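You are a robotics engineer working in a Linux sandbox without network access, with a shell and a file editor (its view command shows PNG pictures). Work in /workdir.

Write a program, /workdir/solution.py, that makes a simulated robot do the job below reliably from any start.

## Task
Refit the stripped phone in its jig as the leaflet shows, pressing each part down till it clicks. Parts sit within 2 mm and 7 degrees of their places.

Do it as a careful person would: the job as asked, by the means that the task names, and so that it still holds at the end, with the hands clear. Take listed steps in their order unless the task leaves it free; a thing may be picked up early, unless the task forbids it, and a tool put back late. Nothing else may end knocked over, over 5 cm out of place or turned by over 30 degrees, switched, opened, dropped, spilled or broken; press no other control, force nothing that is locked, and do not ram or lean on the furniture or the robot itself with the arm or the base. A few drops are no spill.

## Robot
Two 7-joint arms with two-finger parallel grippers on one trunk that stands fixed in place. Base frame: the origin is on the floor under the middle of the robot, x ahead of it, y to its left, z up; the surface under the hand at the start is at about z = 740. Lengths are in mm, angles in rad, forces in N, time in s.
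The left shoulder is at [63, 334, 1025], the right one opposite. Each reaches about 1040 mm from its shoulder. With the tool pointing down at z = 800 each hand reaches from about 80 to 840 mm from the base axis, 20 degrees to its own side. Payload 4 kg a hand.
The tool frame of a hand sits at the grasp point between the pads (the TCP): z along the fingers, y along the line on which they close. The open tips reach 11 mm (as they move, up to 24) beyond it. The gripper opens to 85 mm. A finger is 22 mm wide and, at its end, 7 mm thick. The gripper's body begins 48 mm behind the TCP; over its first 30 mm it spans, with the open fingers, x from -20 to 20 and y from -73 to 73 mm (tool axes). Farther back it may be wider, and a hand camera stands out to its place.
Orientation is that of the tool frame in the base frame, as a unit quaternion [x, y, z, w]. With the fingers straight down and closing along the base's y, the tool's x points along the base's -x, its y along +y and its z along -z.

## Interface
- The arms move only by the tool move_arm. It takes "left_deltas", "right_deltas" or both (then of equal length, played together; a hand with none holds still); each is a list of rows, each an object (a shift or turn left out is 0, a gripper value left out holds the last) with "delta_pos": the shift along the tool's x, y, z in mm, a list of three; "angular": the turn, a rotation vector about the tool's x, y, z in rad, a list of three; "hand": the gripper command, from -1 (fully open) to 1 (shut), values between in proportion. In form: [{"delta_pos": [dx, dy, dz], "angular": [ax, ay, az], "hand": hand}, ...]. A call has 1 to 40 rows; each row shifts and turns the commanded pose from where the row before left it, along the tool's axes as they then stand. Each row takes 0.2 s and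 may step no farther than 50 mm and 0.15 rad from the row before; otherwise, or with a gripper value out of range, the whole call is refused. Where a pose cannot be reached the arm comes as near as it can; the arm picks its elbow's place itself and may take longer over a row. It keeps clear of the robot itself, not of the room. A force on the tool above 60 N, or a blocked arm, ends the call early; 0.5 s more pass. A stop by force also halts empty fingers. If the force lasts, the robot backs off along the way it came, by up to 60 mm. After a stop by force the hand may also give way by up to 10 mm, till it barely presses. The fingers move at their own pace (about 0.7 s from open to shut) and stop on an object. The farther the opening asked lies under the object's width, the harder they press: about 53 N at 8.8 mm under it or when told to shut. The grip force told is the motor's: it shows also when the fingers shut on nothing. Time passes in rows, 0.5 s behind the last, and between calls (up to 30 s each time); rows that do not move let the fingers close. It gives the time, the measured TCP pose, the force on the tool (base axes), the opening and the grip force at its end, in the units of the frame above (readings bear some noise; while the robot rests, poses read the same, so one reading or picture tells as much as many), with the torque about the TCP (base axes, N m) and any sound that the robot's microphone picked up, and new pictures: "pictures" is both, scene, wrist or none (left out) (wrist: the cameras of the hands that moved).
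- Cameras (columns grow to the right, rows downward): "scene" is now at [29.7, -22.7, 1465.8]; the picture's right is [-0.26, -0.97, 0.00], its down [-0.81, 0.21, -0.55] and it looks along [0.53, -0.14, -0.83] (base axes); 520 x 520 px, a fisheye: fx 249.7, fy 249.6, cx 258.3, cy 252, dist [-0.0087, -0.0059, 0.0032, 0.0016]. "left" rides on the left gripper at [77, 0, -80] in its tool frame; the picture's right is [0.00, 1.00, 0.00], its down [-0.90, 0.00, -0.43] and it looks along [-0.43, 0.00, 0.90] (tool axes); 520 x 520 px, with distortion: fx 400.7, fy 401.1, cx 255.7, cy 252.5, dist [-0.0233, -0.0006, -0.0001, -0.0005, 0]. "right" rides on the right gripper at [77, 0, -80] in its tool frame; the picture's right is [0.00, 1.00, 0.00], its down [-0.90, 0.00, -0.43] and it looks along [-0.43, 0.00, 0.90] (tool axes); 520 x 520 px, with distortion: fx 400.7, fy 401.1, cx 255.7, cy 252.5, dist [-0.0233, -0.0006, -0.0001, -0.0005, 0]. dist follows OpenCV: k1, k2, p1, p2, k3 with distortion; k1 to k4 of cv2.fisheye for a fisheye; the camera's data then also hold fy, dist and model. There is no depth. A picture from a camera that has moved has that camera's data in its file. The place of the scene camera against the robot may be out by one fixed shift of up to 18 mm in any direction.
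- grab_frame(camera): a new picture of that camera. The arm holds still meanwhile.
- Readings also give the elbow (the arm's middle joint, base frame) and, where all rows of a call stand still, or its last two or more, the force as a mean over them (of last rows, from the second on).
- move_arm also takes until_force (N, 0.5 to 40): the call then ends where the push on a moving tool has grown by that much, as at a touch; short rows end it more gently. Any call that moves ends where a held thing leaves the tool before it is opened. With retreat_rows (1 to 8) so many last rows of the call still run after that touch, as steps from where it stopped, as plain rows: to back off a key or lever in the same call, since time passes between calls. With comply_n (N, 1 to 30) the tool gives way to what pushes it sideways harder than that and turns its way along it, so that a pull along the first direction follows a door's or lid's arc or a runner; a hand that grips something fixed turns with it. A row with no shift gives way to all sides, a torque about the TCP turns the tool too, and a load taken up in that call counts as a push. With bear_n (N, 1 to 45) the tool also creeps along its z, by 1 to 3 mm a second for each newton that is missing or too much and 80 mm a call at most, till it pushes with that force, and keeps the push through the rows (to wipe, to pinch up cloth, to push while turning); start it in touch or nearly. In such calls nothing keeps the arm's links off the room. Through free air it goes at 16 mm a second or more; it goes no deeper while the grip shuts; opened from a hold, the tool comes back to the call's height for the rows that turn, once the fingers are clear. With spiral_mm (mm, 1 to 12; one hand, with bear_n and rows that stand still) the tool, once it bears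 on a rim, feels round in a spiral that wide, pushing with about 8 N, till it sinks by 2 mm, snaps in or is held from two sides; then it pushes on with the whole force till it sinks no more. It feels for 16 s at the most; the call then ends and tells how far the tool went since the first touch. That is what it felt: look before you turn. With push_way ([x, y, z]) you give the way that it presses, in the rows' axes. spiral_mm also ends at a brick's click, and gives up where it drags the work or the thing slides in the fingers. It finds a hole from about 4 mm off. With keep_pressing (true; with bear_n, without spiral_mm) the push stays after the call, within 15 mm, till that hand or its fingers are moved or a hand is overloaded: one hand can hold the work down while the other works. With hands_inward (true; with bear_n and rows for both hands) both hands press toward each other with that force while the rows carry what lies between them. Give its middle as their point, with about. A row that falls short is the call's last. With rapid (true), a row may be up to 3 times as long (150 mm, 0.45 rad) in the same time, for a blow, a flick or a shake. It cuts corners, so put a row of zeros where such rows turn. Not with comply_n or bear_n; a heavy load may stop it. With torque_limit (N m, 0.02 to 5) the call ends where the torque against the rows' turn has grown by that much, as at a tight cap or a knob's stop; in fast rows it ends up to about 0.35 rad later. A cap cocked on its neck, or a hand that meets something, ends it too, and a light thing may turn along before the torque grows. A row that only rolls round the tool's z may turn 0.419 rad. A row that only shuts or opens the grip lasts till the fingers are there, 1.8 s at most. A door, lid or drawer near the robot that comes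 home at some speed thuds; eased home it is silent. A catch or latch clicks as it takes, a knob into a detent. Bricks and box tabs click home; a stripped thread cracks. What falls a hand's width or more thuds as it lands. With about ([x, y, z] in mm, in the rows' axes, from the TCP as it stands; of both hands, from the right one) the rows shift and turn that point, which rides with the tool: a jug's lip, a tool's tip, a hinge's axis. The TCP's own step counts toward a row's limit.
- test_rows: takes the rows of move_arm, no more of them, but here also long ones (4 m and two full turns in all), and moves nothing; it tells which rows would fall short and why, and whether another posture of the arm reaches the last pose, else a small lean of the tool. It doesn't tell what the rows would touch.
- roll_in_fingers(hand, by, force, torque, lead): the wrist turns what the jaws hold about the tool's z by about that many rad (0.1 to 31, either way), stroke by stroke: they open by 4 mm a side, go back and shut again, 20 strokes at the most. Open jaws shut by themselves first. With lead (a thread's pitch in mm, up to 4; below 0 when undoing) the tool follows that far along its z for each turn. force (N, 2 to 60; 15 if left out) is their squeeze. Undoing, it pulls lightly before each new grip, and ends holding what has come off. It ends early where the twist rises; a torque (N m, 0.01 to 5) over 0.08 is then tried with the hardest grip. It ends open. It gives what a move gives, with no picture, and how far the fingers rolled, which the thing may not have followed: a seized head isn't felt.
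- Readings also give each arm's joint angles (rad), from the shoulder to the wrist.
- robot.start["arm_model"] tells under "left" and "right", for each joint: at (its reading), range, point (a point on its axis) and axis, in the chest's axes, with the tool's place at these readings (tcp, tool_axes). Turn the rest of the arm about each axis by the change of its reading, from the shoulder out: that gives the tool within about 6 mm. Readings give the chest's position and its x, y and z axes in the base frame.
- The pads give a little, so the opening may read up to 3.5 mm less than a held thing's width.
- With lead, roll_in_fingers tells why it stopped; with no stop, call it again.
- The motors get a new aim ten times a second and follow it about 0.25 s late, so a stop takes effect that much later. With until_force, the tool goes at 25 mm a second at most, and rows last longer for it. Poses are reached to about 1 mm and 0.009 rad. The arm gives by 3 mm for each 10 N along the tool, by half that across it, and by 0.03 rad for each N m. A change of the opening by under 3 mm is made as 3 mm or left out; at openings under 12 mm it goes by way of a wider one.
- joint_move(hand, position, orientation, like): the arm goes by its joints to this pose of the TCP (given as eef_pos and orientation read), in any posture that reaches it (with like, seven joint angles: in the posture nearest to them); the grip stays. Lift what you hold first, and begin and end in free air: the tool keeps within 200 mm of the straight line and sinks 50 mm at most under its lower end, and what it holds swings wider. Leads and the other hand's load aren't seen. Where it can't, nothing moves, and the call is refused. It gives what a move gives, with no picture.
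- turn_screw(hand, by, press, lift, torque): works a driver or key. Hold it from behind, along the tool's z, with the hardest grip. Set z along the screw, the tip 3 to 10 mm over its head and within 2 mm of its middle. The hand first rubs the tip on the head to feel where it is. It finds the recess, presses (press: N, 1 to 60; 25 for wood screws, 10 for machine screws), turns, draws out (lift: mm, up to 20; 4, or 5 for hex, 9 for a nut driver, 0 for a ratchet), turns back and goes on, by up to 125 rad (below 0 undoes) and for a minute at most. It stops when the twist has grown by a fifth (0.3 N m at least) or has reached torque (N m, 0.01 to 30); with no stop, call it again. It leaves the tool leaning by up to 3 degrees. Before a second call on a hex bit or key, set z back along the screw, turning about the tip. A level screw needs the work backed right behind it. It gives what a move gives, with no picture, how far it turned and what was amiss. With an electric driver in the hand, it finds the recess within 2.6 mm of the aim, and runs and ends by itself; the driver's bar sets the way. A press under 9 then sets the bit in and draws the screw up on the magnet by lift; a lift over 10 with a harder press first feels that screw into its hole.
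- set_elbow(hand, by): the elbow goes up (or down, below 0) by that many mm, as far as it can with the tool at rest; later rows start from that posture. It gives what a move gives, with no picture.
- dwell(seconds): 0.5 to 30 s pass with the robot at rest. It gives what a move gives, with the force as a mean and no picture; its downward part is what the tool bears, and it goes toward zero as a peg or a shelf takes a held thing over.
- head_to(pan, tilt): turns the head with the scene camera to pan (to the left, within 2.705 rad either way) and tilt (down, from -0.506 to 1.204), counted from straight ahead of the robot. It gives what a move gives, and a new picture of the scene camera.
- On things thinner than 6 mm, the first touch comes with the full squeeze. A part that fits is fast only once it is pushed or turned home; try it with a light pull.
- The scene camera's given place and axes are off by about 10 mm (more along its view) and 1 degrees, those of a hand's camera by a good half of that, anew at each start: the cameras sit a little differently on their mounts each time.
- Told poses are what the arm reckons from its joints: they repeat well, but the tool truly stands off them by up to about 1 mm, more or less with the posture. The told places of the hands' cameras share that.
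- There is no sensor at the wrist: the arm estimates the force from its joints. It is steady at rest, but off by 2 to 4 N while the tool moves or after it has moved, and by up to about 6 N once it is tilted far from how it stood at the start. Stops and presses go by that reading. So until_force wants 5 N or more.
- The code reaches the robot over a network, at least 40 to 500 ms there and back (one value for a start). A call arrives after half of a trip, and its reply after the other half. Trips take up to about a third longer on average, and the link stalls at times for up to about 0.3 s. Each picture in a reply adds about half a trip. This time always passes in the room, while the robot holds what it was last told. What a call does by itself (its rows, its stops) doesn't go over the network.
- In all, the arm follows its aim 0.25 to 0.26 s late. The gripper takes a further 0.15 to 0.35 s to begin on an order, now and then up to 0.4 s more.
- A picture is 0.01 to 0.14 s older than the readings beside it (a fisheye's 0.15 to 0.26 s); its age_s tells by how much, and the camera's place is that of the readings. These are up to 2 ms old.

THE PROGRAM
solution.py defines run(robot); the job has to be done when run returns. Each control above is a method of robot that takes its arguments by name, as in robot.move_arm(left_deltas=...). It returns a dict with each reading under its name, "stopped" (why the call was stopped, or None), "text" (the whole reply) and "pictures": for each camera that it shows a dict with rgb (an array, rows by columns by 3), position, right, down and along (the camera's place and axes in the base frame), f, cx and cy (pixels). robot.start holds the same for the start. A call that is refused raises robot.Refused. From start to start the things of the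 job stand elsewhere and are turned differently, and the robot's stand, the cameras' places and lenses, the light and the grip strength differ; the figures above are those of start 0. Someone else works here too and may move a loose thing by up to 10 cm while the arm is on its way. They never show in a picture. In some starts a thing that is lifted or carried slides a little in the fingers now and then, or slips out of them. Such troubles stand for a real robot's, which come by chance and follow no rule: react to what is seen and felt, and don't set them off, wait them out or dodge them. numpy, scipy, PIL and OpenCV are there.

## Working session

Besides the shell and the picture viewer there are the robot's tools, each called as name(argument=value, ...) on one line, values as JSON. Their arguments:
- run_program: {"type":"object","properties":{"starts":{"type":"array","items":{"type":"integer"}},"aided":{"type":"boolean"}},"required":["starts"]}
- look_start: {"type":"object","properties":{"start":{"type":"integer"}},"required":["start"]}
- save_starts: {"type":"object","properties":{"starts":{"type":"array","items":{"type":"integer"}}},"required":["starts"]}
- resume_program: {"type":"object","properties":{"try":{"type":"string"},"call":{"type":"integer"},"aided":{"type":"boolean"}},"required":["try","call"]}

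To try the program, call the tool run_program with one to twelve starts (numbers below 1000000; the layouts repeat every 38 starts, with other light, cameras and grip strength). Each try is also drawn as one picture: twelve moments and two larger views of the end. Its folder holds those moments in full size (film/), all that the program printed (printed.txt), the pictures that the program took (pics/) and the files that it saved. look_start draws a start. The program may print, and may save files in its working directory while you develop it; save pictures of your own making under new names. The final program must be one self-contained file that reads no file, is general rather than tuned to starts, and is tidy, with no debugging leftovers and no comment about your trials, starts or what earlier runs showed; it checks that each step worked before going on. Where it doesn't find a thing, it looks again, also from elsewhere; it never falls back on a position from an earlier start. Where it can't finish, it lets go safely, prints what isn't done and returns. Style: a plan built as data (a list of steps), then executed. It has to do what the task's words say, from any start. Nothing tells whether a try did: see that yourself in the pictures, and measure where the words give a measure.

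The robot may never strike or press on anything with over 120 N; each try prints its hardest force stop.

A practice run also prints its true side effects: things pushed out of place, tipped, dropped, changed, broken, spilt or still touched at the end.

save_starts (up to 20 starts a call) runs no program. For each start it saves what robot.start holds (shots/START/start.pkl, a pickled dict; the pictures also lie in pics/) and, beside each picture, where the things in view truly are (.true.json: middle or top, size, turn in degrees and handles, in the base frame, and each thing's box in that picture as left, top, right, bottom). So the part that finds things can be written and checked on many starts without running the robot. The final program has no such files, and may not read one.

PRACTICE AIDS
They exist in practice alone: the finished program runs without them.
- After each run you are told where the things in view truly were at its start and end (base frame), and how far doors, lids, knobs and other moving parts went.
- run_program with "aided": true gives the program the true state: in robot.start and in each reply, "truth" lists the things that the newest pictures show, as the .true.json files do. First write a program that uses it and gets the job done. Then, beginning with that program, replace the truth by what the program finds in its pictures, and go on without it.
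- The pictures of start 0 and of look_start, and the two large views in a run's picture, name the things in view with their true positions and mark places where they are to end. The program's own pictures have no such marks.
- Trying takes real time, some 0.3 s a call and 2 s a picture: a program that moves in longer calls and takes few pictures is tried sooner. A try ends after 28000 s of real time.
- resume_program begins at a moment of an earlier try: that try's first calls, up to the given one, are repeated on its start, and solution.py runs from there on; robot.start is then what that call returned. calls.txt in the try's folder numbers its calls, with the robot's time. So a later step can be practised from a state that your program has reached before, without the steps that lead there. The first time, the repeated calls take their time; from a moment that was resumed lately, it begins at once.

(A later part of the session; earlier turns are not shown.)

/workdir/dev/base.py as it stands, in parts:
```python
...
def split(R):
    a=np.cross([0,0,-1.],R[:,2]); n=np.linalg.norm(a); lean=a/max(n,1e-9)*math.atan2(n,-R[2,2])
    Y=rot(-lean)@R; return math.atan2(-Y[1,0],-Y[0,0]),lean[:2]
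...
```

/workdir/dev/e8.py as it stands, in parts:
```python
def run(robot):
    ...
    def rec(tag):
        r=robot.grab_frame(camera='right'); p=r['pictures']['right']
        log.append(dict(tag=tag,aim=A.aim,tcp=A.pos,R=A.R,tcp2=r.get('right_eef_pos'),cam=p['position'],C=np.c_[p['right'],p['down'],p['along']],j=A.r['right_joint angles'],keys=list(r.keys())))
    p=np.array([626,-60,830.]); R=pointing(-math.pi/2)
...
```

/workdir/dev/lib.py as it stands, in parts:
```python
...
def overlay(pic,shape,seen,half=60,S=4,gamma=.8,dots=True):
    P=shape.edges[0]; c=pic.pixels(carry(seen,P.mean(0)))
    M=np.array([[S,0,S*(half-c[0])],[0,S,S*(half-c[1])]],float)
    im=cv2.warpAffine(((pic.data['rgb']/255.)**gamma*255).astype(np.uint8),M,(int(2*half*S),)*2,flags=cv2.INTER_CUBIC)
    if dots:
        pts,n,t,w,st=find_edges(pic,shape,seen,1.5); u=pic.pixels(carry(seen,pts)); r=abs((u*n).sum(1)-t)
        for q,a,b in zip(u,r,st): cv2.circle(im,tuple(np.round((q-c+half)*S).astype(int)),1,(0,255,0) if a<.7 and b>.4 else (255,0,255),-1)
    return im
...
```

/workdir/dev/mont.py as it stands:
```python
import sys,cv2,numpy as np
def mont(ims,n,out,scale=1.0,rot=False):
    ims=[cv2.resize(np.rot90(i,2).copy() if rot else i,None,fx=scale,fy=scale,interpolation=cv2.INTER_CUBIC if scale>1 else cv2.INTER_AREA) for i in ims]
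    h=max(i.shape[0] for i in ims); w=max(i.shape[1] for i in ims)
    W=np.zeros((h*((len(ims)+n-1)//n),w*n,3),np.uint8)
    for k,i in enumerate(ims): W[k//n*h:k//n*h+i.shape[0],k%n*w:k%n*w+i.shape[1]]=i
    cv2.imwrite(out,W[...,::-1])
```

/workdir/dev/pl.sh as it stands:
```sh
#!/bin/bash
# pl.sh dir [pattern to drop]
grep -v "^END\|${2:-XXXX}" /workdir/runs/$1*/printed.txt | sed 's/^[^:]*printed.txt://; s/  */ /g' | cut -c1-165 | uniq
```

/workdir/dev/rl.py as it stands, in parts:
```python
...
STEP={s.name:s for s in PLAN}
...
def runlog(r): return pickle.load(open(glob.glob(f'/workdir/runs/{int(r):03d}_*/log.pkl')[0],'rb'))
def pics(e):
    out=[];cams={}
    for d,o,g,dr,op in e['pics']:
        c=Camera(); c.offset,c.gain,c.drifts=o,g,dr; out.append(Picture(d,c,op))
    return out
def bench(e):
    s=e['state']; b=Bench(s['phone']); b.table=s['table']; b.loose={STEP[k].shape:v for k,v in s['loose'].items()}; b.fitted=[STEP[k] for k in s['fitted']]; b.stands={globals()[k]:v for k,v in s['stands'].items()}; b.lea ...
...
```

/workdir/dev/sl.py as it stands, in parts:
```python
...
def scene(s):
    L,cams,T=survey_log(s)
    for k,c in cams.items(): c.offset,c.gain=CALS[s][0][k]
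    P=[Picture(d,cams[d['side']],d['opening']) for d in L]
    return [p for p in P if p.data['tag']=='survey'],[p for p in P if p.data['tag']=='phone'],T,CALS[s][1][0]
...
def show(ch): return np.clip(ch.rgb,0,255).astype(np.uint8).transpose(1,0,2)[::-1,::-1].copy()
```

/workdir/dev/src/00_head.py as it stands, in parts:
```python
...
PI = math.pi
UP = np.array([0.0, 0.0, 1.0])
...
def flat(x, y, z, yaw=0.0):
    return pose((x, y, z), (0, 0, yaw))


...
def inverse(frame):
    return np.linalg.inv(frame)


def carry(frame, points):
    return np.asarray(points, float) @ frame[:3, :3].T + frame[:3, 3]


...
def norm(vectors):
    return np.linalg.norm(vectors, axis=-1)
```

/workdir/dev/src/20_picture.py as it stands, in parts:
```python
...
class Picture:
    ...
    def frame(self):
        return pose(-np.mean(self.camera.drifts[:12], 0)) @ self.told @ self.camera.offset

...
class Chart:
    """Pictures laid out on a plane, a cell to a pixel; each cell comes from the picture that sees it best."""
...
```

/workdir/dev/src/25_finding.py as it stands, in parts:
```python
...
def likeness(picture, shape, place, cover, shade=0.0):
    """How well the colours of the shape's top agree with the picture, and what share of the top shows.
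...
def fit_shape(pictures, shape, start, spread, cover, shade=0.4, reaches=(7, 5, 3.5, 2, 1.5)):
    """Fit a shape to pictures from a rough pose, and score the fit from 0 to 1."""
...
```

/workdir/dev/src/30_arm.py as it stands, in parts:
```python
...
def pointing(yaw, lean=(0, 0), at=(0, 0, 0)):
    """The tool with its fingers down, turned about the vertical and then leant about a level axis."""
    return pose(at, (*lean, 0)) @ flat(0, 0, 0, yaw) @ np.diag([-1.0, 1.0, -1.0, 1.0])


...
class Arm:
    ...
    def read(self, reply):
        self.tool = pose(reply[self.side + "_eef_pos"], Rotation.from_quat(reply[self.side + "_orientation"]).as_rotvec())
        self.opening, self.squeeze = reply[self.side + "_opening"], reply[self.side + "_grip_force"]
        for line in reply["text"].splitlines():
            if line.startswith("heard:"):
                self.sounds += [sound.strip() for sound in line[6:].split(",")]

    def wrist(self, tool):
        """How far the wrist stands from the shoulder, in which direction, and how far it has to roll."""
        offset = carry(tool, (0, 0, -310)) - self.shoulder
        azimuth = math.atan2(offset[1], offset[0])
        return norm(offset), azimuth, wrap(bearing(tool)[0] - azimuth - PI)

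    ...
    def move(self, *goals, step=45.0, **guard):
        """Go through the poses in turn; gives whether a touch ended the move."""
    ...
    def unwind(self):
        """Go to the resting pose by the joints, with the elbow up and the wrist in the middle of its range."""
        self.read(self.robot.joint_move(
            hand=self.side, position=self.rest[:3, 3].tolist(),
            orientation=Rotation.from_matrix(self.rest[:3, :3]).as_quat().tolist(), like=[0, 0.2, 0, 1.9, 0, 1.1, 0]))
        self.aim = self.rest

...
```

```bash
cd /workdir && dev/pl.sh 023_start16 | head -90 | cut -c1-150
```

```text
[52] chart ribbon (626.2,-336.1,752.5 y78.1 t0) true(626,-336,752 y-102 t0) 0.77 0.24 0.24
[52] chart battery (567.0,-293.1,752.5 y-101.9 t0) true(567,-293,752 y-102 t0) 0.85 0.22 0.16
[52] chart main board (715.3,-78.2,740.5 y154.2 t0) true(716,-78,740 y154 t0) 0.73 0.22 0.20
[52] chart camera clamp (574.8,263.0,752.5 y94.3 t0) true(574,263,752 y-86 t0) 0.86 0.17
[52] chart speaker (475.6,-370.6,752.6 y78.0 t0) true(475,-370,752 y-102 t0) 0.83 0.34 0.32
[52] chart charging board (482.6,-122.9,740.6 y-178.9 t0) true(482,-123,740 y-179 t0) 0.67 0.18 0.17
[52] chart large camera (642.6,163.0,752.5 y3.9 t0) true(642,163,752 y-86 t0) 0.79 0.38 0.34
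[52] chart small camera (644.2,59.8,745.1 y59.8 t0) true(643,60,740 y-119 t18) 0.54 0.47 0.30
[52] chart earpiece (686.4,79.8,740.6 y13.0 t0) true(687,80,740 y13 t0) 0.67 0.31 0.30
[52] chart buzzer (564.6,75.2,740.5 y126.5 t0) true(565,75,740 y126 t0) 0.69 0.27 0.26
[52] chart plug guard (513.6,-15.7,740.5 y155.3 t0) true(513,-16,740 y155 t0) 0.77 0.29 0.23
[52] choose small camera seat right cost 2.11 play 9 w 11.8 lean 0.10 put 0 at [644.7 60.7 771.4] yaw -2.10
[58] measure small camera 0.62 (642.2,60.2,742.6 y61.1 t19) true(643,60,740 y-119 t18) 
[58] choose small camera aside left cost 9.66 play 5 w 11.8 lean 0.27 put 0.1 at [640.8 66.7 770.1] yaw 2.62
[65] measure small camera 0.62 (641.9,60.3,741.6 y61.1 t19) true(643,60,740 y-119 t18) 
[65] choose none
small camera: there is no way to take it
[65] choose none
[71] measure small camera 0.57 (641.9,60.0,742.4 y60.0 t17) true(643,60,740 y-119 t18) 
[71] choose none
small camera: there is no way to take it
[71] choose none
[75] measure small camera 0.54 (641.8,59.8,743.1 y60.5 t18) true(643,60,740 y-119 t18) 
[75] choose small camera aside left cost 8.78 play 9 w 11.8 lean 0.13 put 0.1 at [646.8 60.7 769.2] yaw -2.13
[82] measure small camera 0.50 (642.2,59.4,741.1 y62.0 t18) true(643,60,740 y-119 t18) 
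[82] choose none
small camera: there is no way to take it
[82] choose none
[88] measure small camera 0.50 (642.0,59.7,743.0 y61.4 t19) true(643,60,740 y-119 t18) 
[88] choose small camera aside left cost 10.50 play 9 w 11.8 lean 0.20 put -0.35 at [646.9 66.5 767.5] yaw 1.02
[95] measure small camera 0.48 (641.7,59.8,743.1 y60.4 t17) true(643,60,740 y-119 t18) 
[95] choose small camera aside right cost 9.55 play 5 w 11.8 lean 0.27 put 0.2 at [648.2 57.4 769.7] yaw -2.14
[102] measure small camera 0.63 (642.0,59.7,742.9 y63.0 t23) true(643,60,740 y-119 t18) 
[102] choose small camera aside left cost 9.33 play 9 w 11.8 lean 0.13 put 0.35 at [647.2 60.9 769.2] yaw -2.12
[107] measure small camera 0.53 (642.2,60.6,743.0 y61.9 t20) true(643,60,740 y-119 t18) 
[107] choose small camera aside left cost 8.81 play 9 w 11.8 lean 0.14 put -0.2 at [647.6 61.5 769.1] yaw 1.02
[111] measure small camera 0.51 (641.9,60.0,742.1 y60.8 t17) true(643,60,740 y-119 t18) 
[111] choose none
small camera: there is no way to take it
[111] choose none
[117] measure small camera 0.50 (642.1,59.7,742.9 y61.0 t18) true(643,60,740 y-119 t18) 
[117] choose small camera aside right cost 10.82 play 9 w 11.8 lean 0.20 put 0.35 at [647. 66.6 767.4] yaw -2.12
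[124] measure small camera 0.57 (642.2,60.0,742.6 y60.9 t17) true(643,60,740 y-119 t18) 
[124] choose small camera aside left cost 9.79 play 5 w 11.8 lean 0.26 put 0 at [640.7 66.3 770.3] yaw 2.62
[131] measure small camera 0.63 (642.1,60.2,741.7 y60.7 t17) true(643,60,740 y-119 t18) 
[131] choose none
small camera: there is no way to take it
[131] choose none
[137] measure small camera 0.47 (641.8,60.0,742.8 y61.4 t19) true(643,60,740 y-119 t18) 
[137] choose none
small camera: there is no way to take it
[137] choose none
[141] measure small camera 0.51 (642.4,60.3,742.2 y61.2 t19) true(643,60,740 y-119 t18) 
[141] choose none
small camera: there is no way to take it
[141] choose none
[145] measure small camera 0.63 (642.2,60.0,742.5 y60.9 t18) true(643,60,740 y-119 t18) 
[145] choose none
small camera: there is no way to take it
[145] choose none
[149] measure small camera 0.63 (642.4,60.1,742.2 y60.0 t16) true(643,60,740 y-119 t18) 
[149] choose none
small camera: there is no way to take it
[149] choose none
[153] measure small camera 0.53 (642.2,60.2,742.3 y61.0 t17) true(643,60,740 y-119 t18) 
[153] choose none
small camera: there is no way to take it
[153] choose none
[157] measure small camera 0.47 (642.1,60.6,741.7 y60.7 t16) true(643,60,740 y-119 t18) 
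[157] choose none
small camera: there is no way to take it
[157] choose none
[161] measure small camera 0.58 (642.6,60.3,742.7 y60.8 t15) true(643,60,740 y-119 t18) 
[161] choose small camera aside right cost 9.35 play 5 w 11.8 lean 0.24 put 0.2 at [648.4 58.5 769.3] yaw -2.13
[168] measure small camera 0.62 (642.3,60.1,743.0 y60.5 t20) true(643,60,740 y-119 t18) 
[168] choose small camera aside left cost 9.23 play 5 w 11.8 lean 0.20 put 0.2 at [639. 67.2 770.5] yaw 2.62
[175] measure small camera 0.57 (642.1,60.1,742.0 y59.7 t17) true(643,60,740 y-119 t18) 
[175] choose none
small camera: there is no way to take it
[175] choose none
[181] measure small camera 0.63 (642.0,60.4,742.8 y60.8 t21) true(643,60,740 y-119 t18) 
[181] choose small camera aside left cost 9.09 play 5 w 11.8 lean 0.26 put 0.1 at [640.6 66.6 770.3] yaw 2.62
[188] measure small camera 0.64 (642.5,60.0,742.5 y60.6 t16) true(643,60,740 y-119 t18) 
[188] choose small camera aside right cost 10.62 play 9 w 11.8 lean 0.20 put 0.35 at [647.2 66.8 767.4] yaw -2.12
Stopped: the small camera could not be fitted. Not fitted: small camera, large camera, buzzer, earpiece, main board, camera clamp, speaker, charging b
```

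```bash
cd /workdir && dev/pl.sh 023_start23 'chart ' | head -70 | cut -c1-150; echo ------; dev/pl.sh 023_start6 'chart ' | head -70| cut -c1-150
```

```text
[52] choose small camera seat left cost 3.88 play 9 w 11.8 lean 0.20 put 0 at [729. -2.6 767.5] yaw 1.85
[59] measure small camera 0.01 (738.8,10.6,740.5 y78.7 t0) true(741,-77,740 y-72 t0) 
[59] choose none
[66] measure small camera 0.24 (606.8,-304.7,744.5 y47.5 t15) true(741,-77,740 y-72 t0) 
[66] choose none
[73] measure small camera 0.24 (506.9,207.8,740.8 y65.6 t0) true(741,-77,740 y-72 t0) 
[114] choose small camera seat right cost 2.86 play 9 w 11.8 lean 0.10 put 0 at [741.9 -77.1 766.7] yaw -2.84
[120] measure small camera 0.69 (740.9,-77.5,739.3 y18.1 t0) true(741,-77,740 y-72 t0) 
[120] choose small camera seat right cost 2.54 play 9 w 11.8 lean 0.10 put 0 at [742.2 -77.1 766.5] yaw -2.83
[123] lower F6 True miss [0.45 0.16 8.06] z 764.6 F [-0.7, -0.9, 1.0]
[127] grip 7.8 -> 12.0 19.4N z 765.7
[129] move_arm ['right hand out of reach, approached as far as the arm can: r'] None
small camera: the right arm was stopped (out of reach)
[130] lower F6 True miss [ 0. -0.8 25.2] z 765.9 F [-0.2, -1.1, 1.4]
[133] choose small camera seat right cost 2.26 play 9 w 11.8 lean 0.10 put 0 at [711.1 -39.5 800.5] yaw -2.42
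[137] measure small camera 0.00
[137] choose none
[143] measure small camera 0.26 (606.7,-303.6,744.1 y45.8 t14) true(710,-41,740 y-49 t0) 
[143] choose small camera seat left cost 2.96 play 9 w 11.8 lean 0.00 put 0 at [647.4 39.2 787.8] yaw -1.57
[144] move_arm [] stopped in row 5 (right hand): the arm was blocked; the commanded pose is now the measured one
small camera: the right arm was stopped (stopped in row 5 (right hand): the arm was blocked; the commanded pose is now the measured one)
[144] choose small camera seat left cost 2.96 play 9 w 11.8 lean 0.00 put 0 at [647.4 39.2 787.8] yaw 1.57
[145] move_arm [] stopped in row 2 (right hand): the arm was blocked; the commanded pose is now the measured one
small camera: the right arm was stopped (stopped in row 2 (right hand): the arm was blocked; the commanded pose is now the measured one)
[145] choose small camera seat right cost 3.89 play 9 w 11.8 lean 0.00 put 0 at [647.4 39.2 787.8] yaw -1.57
[148] move_arm ['right hand out of reach, approached as far as the arm can: r'] None
small camera: the right arm was stopped (out of reach)
[148] choose small camera seat right cost 3.90 play 9 w 11.8 lean 0.00 put 0 at [647.4 39.2 787.8] yaw 1.57
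[152] measure small camera 0.29 (648.5,37.0,757.7 y0.2 t0) true(710,-41,740 y-49 t0) rel(0.96,0.82,-2.58 y0.2 t0.0)
[155] move_arm [] stopped in row 13 (right hand): the arm was blocked (forearm on something outside); the commanded pose is now the measured one
Stopped: the right arm was stopped (stopped in row 13 (right hand): the arm was blocked (forearm on something outside); the commanded pose is now the 
[156] move_arm [] stopped in row 3 (right hand): the arm was blocked (forearm on something outside); the commanded pose is now the measured one
The hand could not be taken back to its rest: the right arm was stopped (stopped in row 3 (right hand): the arm was blocked (forearm on something outs
------
[52] choose small camera seat left cost 1.40 play 9 w 11.8 lean 0.00 put 0 at [599.2 218.1 770.9] yaw -1.55
[59] measure small camera 0.57 (598.7,217.8,745.7 y1.4 t0) true(599,218,745 y-178 t0) 
[59] choose small camera seat left cost 0.82 play 9 w 11.8 lean 0.00 put 0 at [598.7 220.8 770.9] yaw -1.55
[62] lower F6 True miss [ 0.23 -0.37 8.37] z 769.3 F [0.5, -1.3, 0.5]
[66] grip 7.8 -> 12.0 18.2N z 770.3
[69] held shift [11.46 -0.51 -0. ] turn [ 0. -0.1 0.3] phone (625.4,-54.8,760.8 y-90.1 t0) true(648,-12,773 y-180 t0)
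[75] lower F8 True miss [-0.12 -0.12 16.97] z 793.8 F [-0.4, -1.4, 1.3]
[78] choose small camera press left cost 0.29 play 9 w 11.8 lean 0.00 put 0 at [647.5 -8.8 791.4] yaw -1.57
[84] measure small camera 0.36 (649.8,-16.3,764.0 y64.4 t0) true(650,-18,760 y156 t53) rel(3.90,2.32,3.29 y-25.5 t0.0)
[84] choose small camera seat left cost 1.47 play 9 w 11.8 lean 0.00 put 0 at [649.8 -16.3 789.3] yaw -2.02
[88] measure small camera 0.57 (648.6,-20.2,766.3 y58.5 t52) true(650,-18,760 y156 t53) rel(7.94,1.02,5.66 y-31.3 t51.5)
[88] choose small camera aside left cost 5.80 play 9 w 11.8 lean 0.15 put 0.8 at [646.2 -18.3 788.5] yaw -1.99
[91] lower F6 True miss [ 0.5 -0.2 9.49] z 788.0 F [-0.3, -1.2, 2.1]
[95] grip 7.8 -> 12.5 18.4N z 789.2
[99] lower F6 True miss [-0.42 -0.23 5.45] z 766.0 F [-0.8, -0.3, 1.1]
[102] choose small camera seat left cost 1.23 play 9 w 11.8 lean 0.00 put 0 at [509.6 -0.3 777. ] yaw -2.36
[108] measure small camera 0.11 (508.7,-0.7,748.7 y62.8 t42) true(510,1,740 y-31 t90) 
[108] choose none
[115] measure small camera 0.22 (610.5,-308.7,745.1 y48.1 t16) true(510,1,740 y-31 t90) 
[115] choose small camera press right cost 0.97 play 9 w 11.8 lean 0.00 put 0 at [647.6 -9.3 791.3] yaw -1.57
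[122] measure small camera 0.33 (648.6,-7.8,763.8 y-0.4 t0) true(510,1,740 y-31 t90) rel(-3.95,-0.21,3.64 y0.1 t0.0)
[163] choose none
[170] measure small camera 0.35 (610.2,-306.6,745.0 y44.7 t16) true(510,1,740 y-31 t90) 
[170] choose small camera seat right cost 1.39 play 9 w 11.8 lean 0.00 put 0 at [643.1 -8.6 794.5] yaw 1.57
[179] measure small camera 0.30 (647.1,-14.0,763.2 y-1.9 t0) true(510,1,740 y-31 t90) rel(1.58,-0.79,3.01 y-1.7 t0.0)
[179] choose none
[186] measure small camera 0.22 (489.9,-109.8,742.4 y21.0 t0) true(510,1,740 y-31 t90) 
[227] choose none
[233] measure small camera 0.26 (609.9,-306.8,744.5 y47.5 t0) true(510,1,740 y-31 t90) 
[233] choose camera clamp aside left cost 5.32 play 9 w 17.4 lean 0.00 put 0 at [634.4 197.3 777.9] yaw -1.62
[240] measure camera clamp 0.73 (634.3,198.2,752.2 y87.1 t0) true(634,198,752 y-93 t0) 
[240] choose camera clamp aside left cost 4.52 play 9 w 17.4 lean 0.00 put 0 at [634.3 198.3 777.7] yaw -1.62
[245] grip 13.4 -> 17.6 20.1N z 777.5
[249] lower F6 True miss [ 0.1 -0.54 5.17] z 765.8 F [1.5, -0.5, 0.1]
[252] choose small camera seat left cost 1.04 play 9 w 11.8 lean 0.00 put 0 at [634.9 207.4 777.9] yaw -1.60
[256] measure small camera 0.21 (631.5,205.0,745.7 y-2.1 t0) true(510,1,740 y-31 t90) 
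[256] choose none
[261] measure small camera 0.33 (490.5,-110.8,740.9 y21.1 t9) true(510,1,740 y-31 t90) 
[302] choose none
[309] measure small camera 0.25 (610.4,-306.9,744.4 y47.3 t16) true(510,1,740 y163 t90) 
[309] choose small camera press left cost 1.09 play 9 w 11.8 lean 0.00 put 0 at [647.9 -9.5 790.8] yaw -1.57
[316] measure small camera 0.37 (647.9,-9.6,760.7 y-0.3 t0) true(510,1,740 y163 t90) rel(-2.99,0.04,0.40 y-0.1 t0.0)
[316] choose small camera seat left cost 2.17 play 9 w 11.8 lean 0.00 put 0 at [647.9 -9.6 787.6] yaw -1.58
[319] lower F6 True miss [-0.59 -0.08 8.61] z 786.2 F [-0.7, 0.6, 1.7]
small camera: the part is not in the fingers
[328] choose small camera seat left cost 2.57 play 9 w 11.8 lean 0.00 put 0 at [647.9 -9.6 787.6] yaw 1.57
[331] move_arm ['left hand out of reach, approached as far as the arm can: ro'] None
small camera: the left arm was stopped (out of reach)
[331] choose small camera seat left cost 2.57 play 9 w 11.8 lean 0.00 put 0 at [647.9 -9.6 787.6] yaw -1.58
[335] measure small camera 0.40 (647.8,-11.8,760.1 y0.2 t23) true(510,1,740 y163 t90) rel(-1.09,0.01,-0.30 y0.4 t23.2)
[335] choose none
small camera: there is no way to take it
[335] choose none
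[340] move_arm ['left hand out of reach, approached as far as the arm can: ro'] None
small camera: the left arm was stopped (out of reach)
[340] choose none
[343] move_arm ['left hand out of reach, approached as far as the arm can: ro'] None
small camera: the left arm was stopped (out of reach)
[343] choose none
[347] measure small camera 0.35 (621.6,12.9,763.7 y-0.2 t0) true(510,1,740 y163 t90) 
[347] choose small camera seat right cost 2.23 play 9 w 11.8 lean 0.00 put 0 at [ 576.8 -138.5 785.8] yaw 3.14
[354] measure small camera 0.14 (584.5,-129.2,766.7 y71.1 t90) true(510,1,740 y163 t90) 
Stopped: the small camera could not be found. Not fitted: small camera, large camera, buzzer, earpiece, main board, camera clamp, speaker, charging bo
```

```bash
cd /workdir && ls runs/023_start23 runs/023_start23/pics | head -20; sed -n '126,131p' runs/023_start23/calls.txt | cut -c1-700; cat dev/lib.py | head -60
```

```text
runs/023_start23:
begin.pkl
calls.txt
film
film.png
log.pkl
pics
printed.txt
solution.py

runs/023_start23/pics:
000_left.json
000_left.png
000_right.json
000_right.png
000_scene.json
000_scene.png
006_right.json
006_right.png
008_right.json
126 240.6 s move_arm
127 241.7 s move_arm
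128 243.4 s move_arm
129 245.5 s move_arm
130 249.0 s move_arm
131 250.1 s move_arm
import glob,pickle,sys
sys.path.insert(0,'/workdir/dev')
from mont import mont
for _f in sorted(glob.glob('/workdir/dev/src/*.py')): exec(compile(open(_f).read(),_f,'exec'))
np.set_printoptions(precision=2,suppress=True,linewidth=200)
def ortho(pic,frame,w,h,s,z=0):
    u=(np.arange(int(w*s))+.5)/s-w/2; v=h/2-(np.arange(int(h*s))+.5)/s
    X=np.stack([*np.meshgrid(u,v),np.full((len(v),len(u)),z)],-1)
    m=pic.pixels(carry(inverse(pic.frame)@frame,X)).astype(np.float32)
    return cv2.remap(pic.data['rgb'],m,None,cv2.INTER_CUBIC)
def ticks(o,w,h,S,st=5):
    o=o.copy()
    for u in range(-200,200,st):
        x=int((u+w/2)*S); y=int((h/2-u)*S)
        if 0<=x<o.shape[1]: cv2.line(o,(x,0),(x,6),(0,255,255),1); cv2.putText(o,str(u),(x-8,17),0,.35,(0,255,255))
        if 0<=y<o.shape[0]: cv2.line(o,(0,y),(6,y),(0,255,255),1); cv2.putText(o,str(u),(8,y+4),0,.35,(0,255,255))
    return o
def overlay(pic,shape,seen,half=60,S=4,gamma=.8,dots=True):
    P=shape.edges[0]; c=pic.pixels(carry(seen,P.mean(0)))
    M=np.array([[S,0,S*(half-c[0])],[0,S,S*(half-c[1])]],float)
    im=cv2.warpAffine(((pic.data['rgb']/255.)**gamma*255).astype(np.uint8),M,(int(2*half*S),)*2,flags=cv2.INTER_CUBIC)
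    if dots:
        pts,n,t,w,st=find_edges(pic,shape,seen,1.5); u=pic.pixels(carry(seen,pts)); r=abs((u*n).sum(1)-t)
        for q,a,b in zip(u,r,st): cv2.circle(im,tuple(np.round((q-c+half)*S).astype(int)),1,(0,255,0) if a<.7 and b>.4 else (255,0,255),-1)
    return im
def matgain(raws):
    px=np.concatenate([p['rgb'][::4,::4].reshape(-1,3) for p in raws]).astype(float)
    t=tones(px); k=(t[:,1]<-0.12)&(t[:,1]>-0.5)&(t[:,2]<0.05)&(px[:,1]>60)
    return np.float32(COLOURS['mat'][0]/np.median(px[k],0))
```

```bash
cd /workdir && sed -i "s|^def runlog(r).*|def runlog(r): return pickle.load(open(glob.glob(f'/workdir/runs/{int(r):03d}_*/log.pkl' if str(r).isdigit() else f'/workdir/runs/{r}/log.pkl')[0],'rb'))|" dev/rl.py && cat dev/mont.py && cat > /tmp/h1.py <<'E'
exec(open('/workdir/dev/rl.py').read())
ims=[]
for r in ['023_start28','023_start6','022_start36']:
    L=runlog(r); e=[e for e in L if e['kind']=='held'][0]; p=pics(e)[0]; b=bench(e); sh=STEP[e['name']].shape
    tool=p.frame@p.camera.fingers; ex=tool@e['held']
    ims.append(p.data['rgb'])
    ims.append(cv2.resize(overlay(p,sh,inverse(p.frame)@ex,half=50,S=5,gamma=.6),(520,520)))
    f=fit_shape([p],sh,ex,[1,1,.03,.01,.01,.05],b.cover,1.2); print(r,f.score,(inverse(ex)@f.place)[:3,3],likeness(p,sh,ex,b.cover,1.2),p.camera.gain)
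    del L
im=np.vstack([np.hstack(ims[0::2]),np.hstack(ims[1::2])]); cv2.imwrite('/tmp/a.png',im[...,::-1])
E
python3 /tmp/h1.py
```

```text
import sys,cv2,numpy as np
def mont(ims,n,out,scale=1.0,rot=False):
    ims=[cv2.resize(np.rot90(i,2).copy() if rot else i,None,fx=scale,fy=scale,interpolation=cv2.INTER_CUBIC if scale>1 else cv2.INTER_AREA) for i in ims]
    h=max(i.shape[0] for i in ims); w=max(i.shape[1] for i in ims)
    W=np.zeros((h*((len(ims)+n-1)//n),w*n,3),np.uint8)
    for k,i in enumerate(ims): W[k//n*h:k//n*h+i.shape[0],k%n*w:k%n*w+i.shape[1]]=i
    cv2.imwrite(out,W[...,::-1])
023_start28 0.2493676959897127 [-0.11 -0.02 -0.  ] (np.float64(0.4185596035086744), np.float64(1.0)) [0.93 0.98 0.96]
023_start6 0.26613336316419417 [-0.03 -0.18 -0.  ] (np.float64(0.4344418215603587), np.float64(0.9192399049881235)) [1.   0.98 0.94]
022_start36 0.4092770374638174 [-0.13 -0.05 -0.  ] (np.float64(0.43381991500453887), np.float64(1.0)) [1.08 1.09 1.08]
```

View /tmp/a.png

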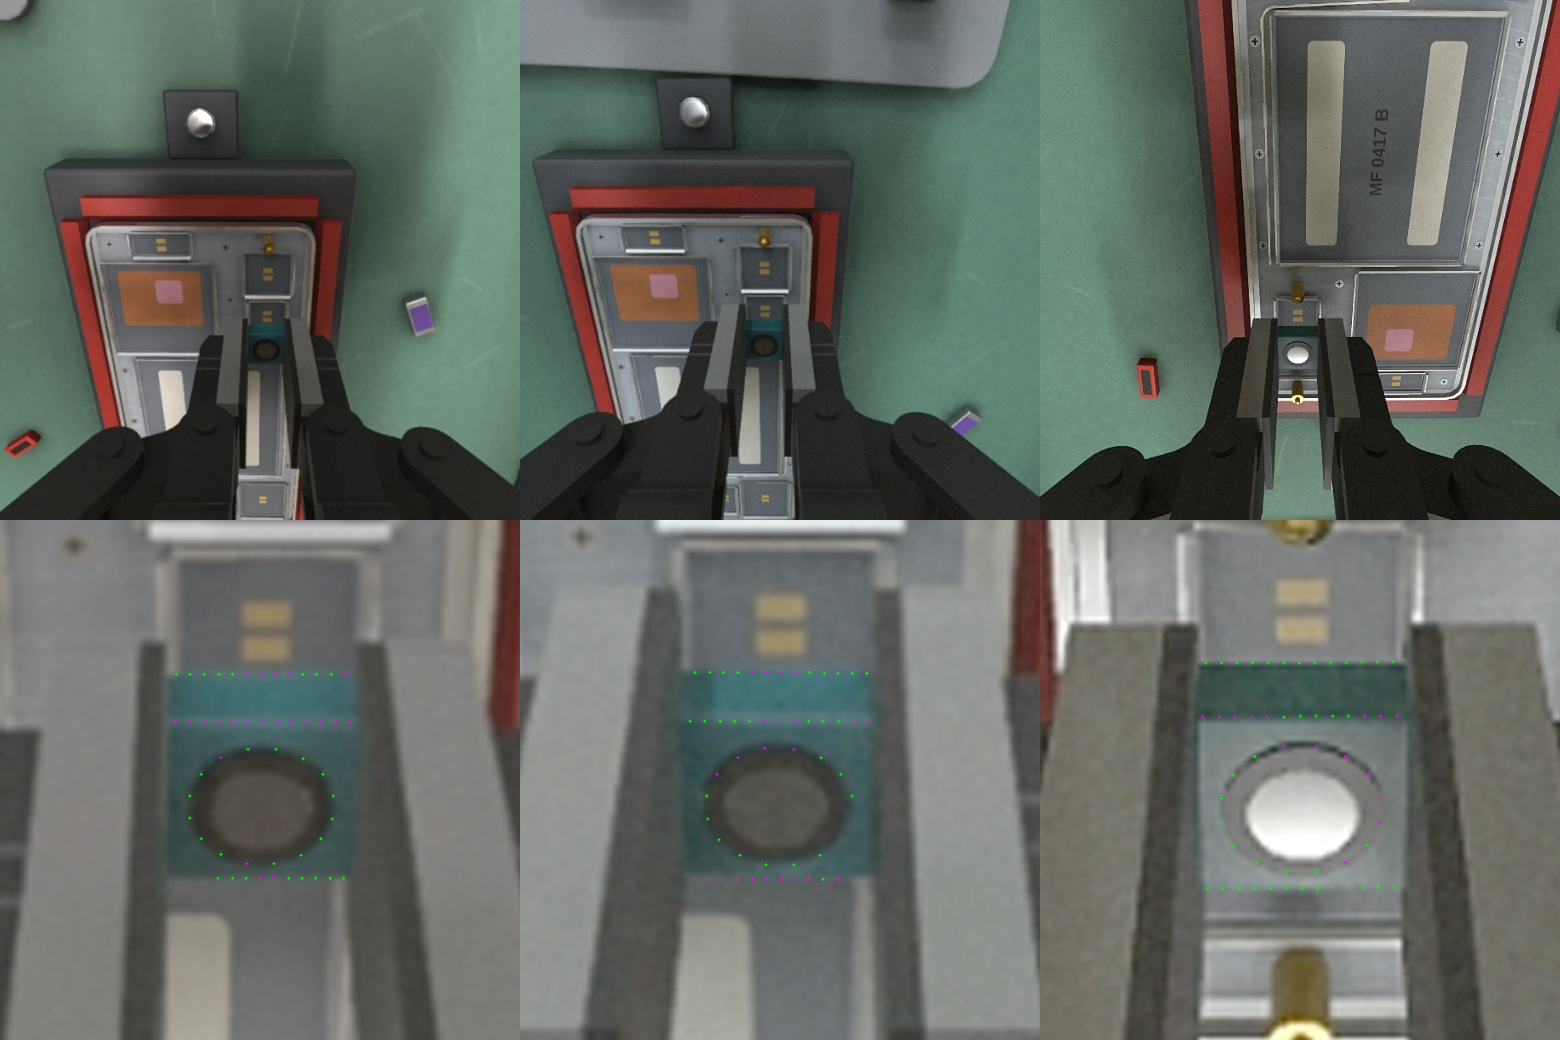

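```bash
cd /workdir; cat dev/t_plan.py dev/sl.py dev/sv.py
```

```text
exec(open('/workdir/dev/sl.py').read())
NAME={v:k for k,v in SH.items()}
class FakeRobot:
    start={'chest position':[0,0,1024.7],'text':''}
    for k in ('left','right'): start.update({k+'_eef_pos':[400,330 if k=='left' else -330,970],k+'_orientation':[1,0,0,0],k+'_opening':85,k+'_grip_force':0})
def truth_bench(s):
    L,c,T=survey_log(s); b=Bench(flat(*T['stripped phone']['centre'][:2],760,-PI/2))
    b.stands={SH[n]:tpose(T[n]) for n in ('grey module board','beige module board')}; b.stands[LEAFLET]=tpose(T['refit leaflet'])@pose((0,-96.5,0))
    b.loose={st.shape:tpose(T[NAME[st.shape]]) for st in PLAN}; return b,T
def work(s):
    b,T=truth_bench(s); f=Fitter(FakeRobot); f.bench=b; o=[]; t0=time.time()
    for st in PLAN:
        if T[NAME[st.shape]]['tilt']<3:
            m=f.choose(st)
            if m is None: o.append(f'{st.name}: NONE')
            elif m.goal!='seat' or m.cost>2.5: o.append(f'{st.name}: {m.step.name if m.step is not st else ""} {m.goal} {m.arm.side[0]} {m.cost:.1f} lean {norm(bearing(m.grasp.tool)[1]):.2f} p{m.grasp.play}')
        if cheapest(pressing_moves(b,f.arms,st,st.presses[0])) is None: o.append(st.name+' NOPRESS')
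        del b.loose[st.shape]; b.fitted.append(st)
    return f'{s} {time.time()-t0:.0f}s '+' | '.join(o)
if __name__=='__main__':
    from multiprocessing import Pool
    cv2.setNumThreads(1)
    for l in Pool(2).imap(work,[int(a) for a in sys.argv[1:]] or range(38)): print(l)
exec(open('/workdir/dev/sv.py').read().split("if __name__")[0])
import time
CALS=pickle.load(open('/workdir/dev/cals.pkl','rb'))
SH={'large camera':LARGE_CAMERA,'small camera':SMALL_CAMERA,'earpiece':EARPIECE,'camera clamp':CLAMP,'main board':MAIN_BOARD,'plug guard':PLUG_GUARD,'buzzer motor':BUZZER,'charging board':CHARGING_BOARD,'speaker box':SPEAKER,'flat battery pack':BATTERY,'ribbon link':RIBBON,'grey module board':GREY_BOARD,'beige module board':BEIGE_BOARD}
def scene(s):
    L,cams,T=survey_log(s)
    for k,c in cams.items(): c.offset,c.gain=CALS[s][0][k]
    P=[Picture(d,cams[d['side']],d['opening']) for d in L]
    return [p for p in P if p.data['tag']=='survey'],[p for p in P if p.data['tag']=='phone'],T,CALS[s][1][0]
def tpose(t): return flat(*t['centre'][:2],t['foot_top_z'][0],math.radians(t['yaw']))
def show(ch): return np.clip(ch.rgb,0,255).astype(np.uint8).transpose(1,0,2)[::-1,::-1].copy()
exec(open('/workdir/dev/lib.py').read())
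def survey_log(s):
    L=pickle.load(open(sorted(glob.glob(f'/workdir/runs/*_start{s}/survey.pkl')+glob.glob(f'/workdir/runs/01[7-9]_start{s}/log.pkl')+glob.glob(f'/workdir/runs/02[0-1]_start{s}/log.pkl'))[-1],'rb'))
    cams={k:Camera() for k in ('left','right')}; T={}
    for d in L:
        cams[d['side']].drifts.append(d['position']-carry(d['tool'],CAMERA_MOUNT[:3,3]))
        for t in d['truth'] or []: T[t['name']]=t
    return L,cams,T
if __name__=='__main__':
    L,cams,T=survey_log(int(sys.argv[1]))
    mont([d['rgb'] for d in L],6,'pics/a.png',.62)
```

```bash
cd /workdir && cat > /tmp/v1.py <<'E'
exec(open('/workdir/dev/sl.py').read())
cases=[(0,'charging board'),(7,'charging board'),(22,'charging board'),(26,'charging board'),(3,'plug guard'),(14,'plug guard'),(5,'main board'),(20,'main board'),(30,'main board'),(32,'main board'),(13,'earpiece'),(15,'earpiece'),(15,'ribbon link'),(21,'ribbon link'),(33,'ribbon link'),(16,'small camera')]
ims=[]
for s,n in cases:
    P,_,T,_=scene(s); t=T[n]; c=t['centre']
    ch=Chart(P,flat(c[0],c[1],t['foot_top_z'][0]+3),(190,190),0.5); im=show(ch)
    cv2.putText(im,f"{s} {n} {c[0]:.0f},{c[1]:.0f} z{t['foot_top_z'][0]:.0f} t{t['tilt']:.0f}",(2,14),0,.5,(255,255,0)); cv2.putText(im,'leaf %.0f,%.0f y%.0f'%(*T['refit leaflet']['centre'][:2],T['refit leaflet']['yaw']),(2,370),0,.5,(255,255,0)); ims.append(im)
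mont(ims,4,'/tmp/a.png')
E
python3 /tmp/v1.py
```

```text
(no output)
```

View /tmp/a.png

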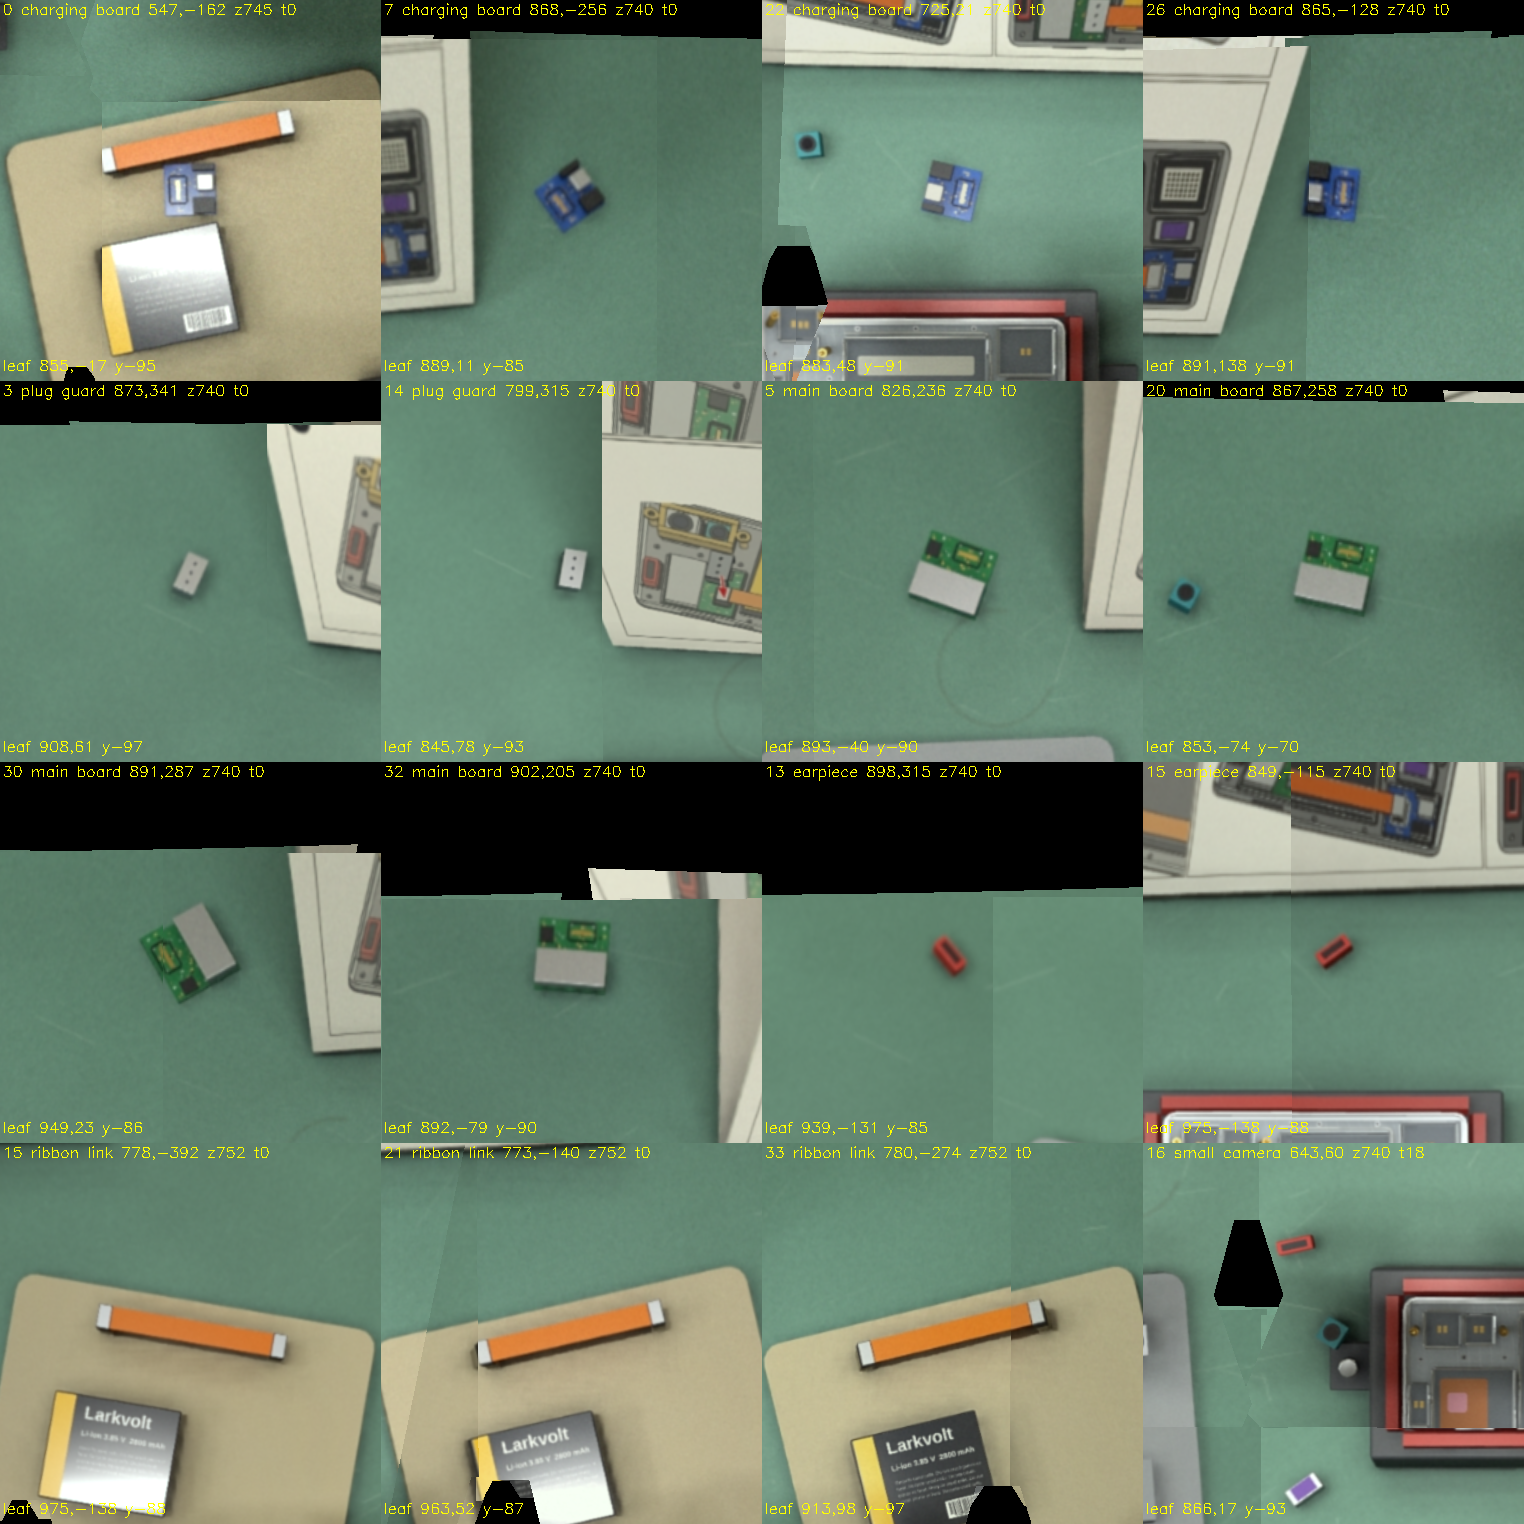

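```bash
cd /workdir && cat dev/build.sh && cat > dev/x_kin.py <<'E'

np.set_printoptions(precision=2, suppress=True, linewidth=200)
def run(robot):
    last={}
    class Spy:
        start=robot.start; Refused=robot.Refused
        def __getattr__(s,n):
            def f(**k):
                r=getattr(robot,n)(**k); last['r']=r; return r
            return f
    R=Spy()
    def rep(a,tag):
        r=last['r']; j=np.array(r[a.side+'_joint angles']); e=np.array(r[a.side+'_elbow']); w=carry(a.tool,(0,0,-310))-a.shoulder; w/=norm(w); v=e-a.shoulder; v-=w*(v@w); up=UP-w*w[2]; up/=norm(up)
        d,az,roll=a.wrist(a.tool)
        print(f"{tag} d{d:.0f} az{az:.2f} roll{roll:.2f} sw{math.atan2(np.cross(up,v)@w,up@v):.2f} j{j} t{r['time']:.0f}",[l[:230] for l in r['text'].split('\n') if 'reach' in l or 'block' in l])
    for side in ('right','left'):
        a=Arm(R,side); a.unwind(); rep(a,side)
        def go(x,y,roll,lean=0,z=850):
            y*=-a.sign; az=math.atan2(y-a.shoulder[1],x-a.shoulder[0])
            t=pointing(az+PI+roll,lean*np.array([math.sin(az),-math.cos(az)]),(x,y,z))
            try: a.move(t)
            except Trouble as e: pass
            rep(a,f'{x},{y},{roll},{lean}')
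        for p in [(600,300,0),(600,300,1.5),(600,300,2.6),(600,300,-1.5),(600,300,-2.6),(650,-40,-2.0),(650,-40,0),(650,-40,2.0),(650,-40,2.75),(450,300,0),(430,-100,0),(430,-100,1.5),(740,330,1.5),(765,330,1.5),(775,330,0),(600,330,0),(700,450,0,.4),(700,450,2.5,.4),(700,450,-2.5,.4),(600,300,0)]: go(*p)
        a.read(R.set_elbow(hand=side,by=200)); rep(a,'elbow'); print(last['r']['text'][-300:] if side=='right' else '')
        a.move(a.rest); rep(a,'rest')
    print('END'+' '*3000)
E
dev/build.sh dev/x_kin.py
```

```text
#!/bin/bash
# build.sh [extra files]: concatenates the sources into solution.py
cd /workdir; python3 - "$@" <<'P'
import glob,sys
parts=[open(f).read().rstrip('\n') for f in sorted(glob.glob('dev/src/*.py'))+sys.argv[1:]]
open('solution.py','w').write('\n\n\n'.join(p.lstrip('\n') for p in parts)+'\n')
P
python3 -c "import ast;ast.parse(open('/workdir/solution.py').read())"; wc -l solution.py
1423 solution.py
```

run_program(starts=[30])

```text
start 30: the program ran to its end; ended at 186 s after 48 calls; force stops 0; side effects: none; picture: runs/024_start30/film.png
truly, at the start (base frame, mm): large camera middle [662.0, 204.0, 755.0], turned -101.0 degrees; small camera middle [787.0, -87.0, 743.0], turned -103.0 degrees; earpiece middle [727.0, 135.0, 742.0], turned 142.0 degrees; camera clamp middle [623.0, 319.0, 755.0], turned -101.0 degrees; main board middle [891.0, 287.0, 742.0], turned 119.0 degrees; plug guard middle [559.0, -4.0, 743.0], turned -8.0 degrees; buzzer motor middle [555.0, 49.0, 742.0], turned -105.0 degrees; charging board middle [654.0, -183.0, 747.0], turned 152.0 degrees; speaker box middle [618.0, -361.0, 755.0], turned -75.0 degrees; flat battery pack middle [663.0, -250.0, 754.0], turned -75.0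 degrees; ribbon link middle [735.0, -261.0, 754.0], turned -75.0 degrees; beige module board middle [654.0, -283.0, 746.0], turned -75.0 degrees; grey module board middle [620.0, 274.0, 746.0], turned -101.0 degrees; stripped phone middle [676.0, -5.0, 762.0], turned -90.0 degrees
truly, at the end (base frame, mm): large camera middle [662.0, 204.0, 755.0], turned -101.0 degrees; small camera middle [787.0, -87.0, 743.0], turned -103.0 degrees; earpiece middle [727.0, 135.0, 742.0], turned 142.0 degrees; camera clamp middle [623.0, 319.0, 755.0], turned -101.0 degrees; main board middle [891.0, 287.0, 742.0], turned 119.0 degrees; plug guard middle [559.0, -4.0, 743.0], turned -8.0 degrees; buzzer motor middle [555.0, 49.0, 742.0], turned -105.0 degrees; flat battery pack middle [663.0, -250.0, 754.0], turned -75.0 degrees; ribbon link middle [735.0, -261.0, 754.0], turned -75.0 degrees; grey module board middle [620.0, 274.0, 746.0], turned -101.0 degrees; beige module board middle [654.0, -283.0, 746.0], turned -75.0 degrees
```

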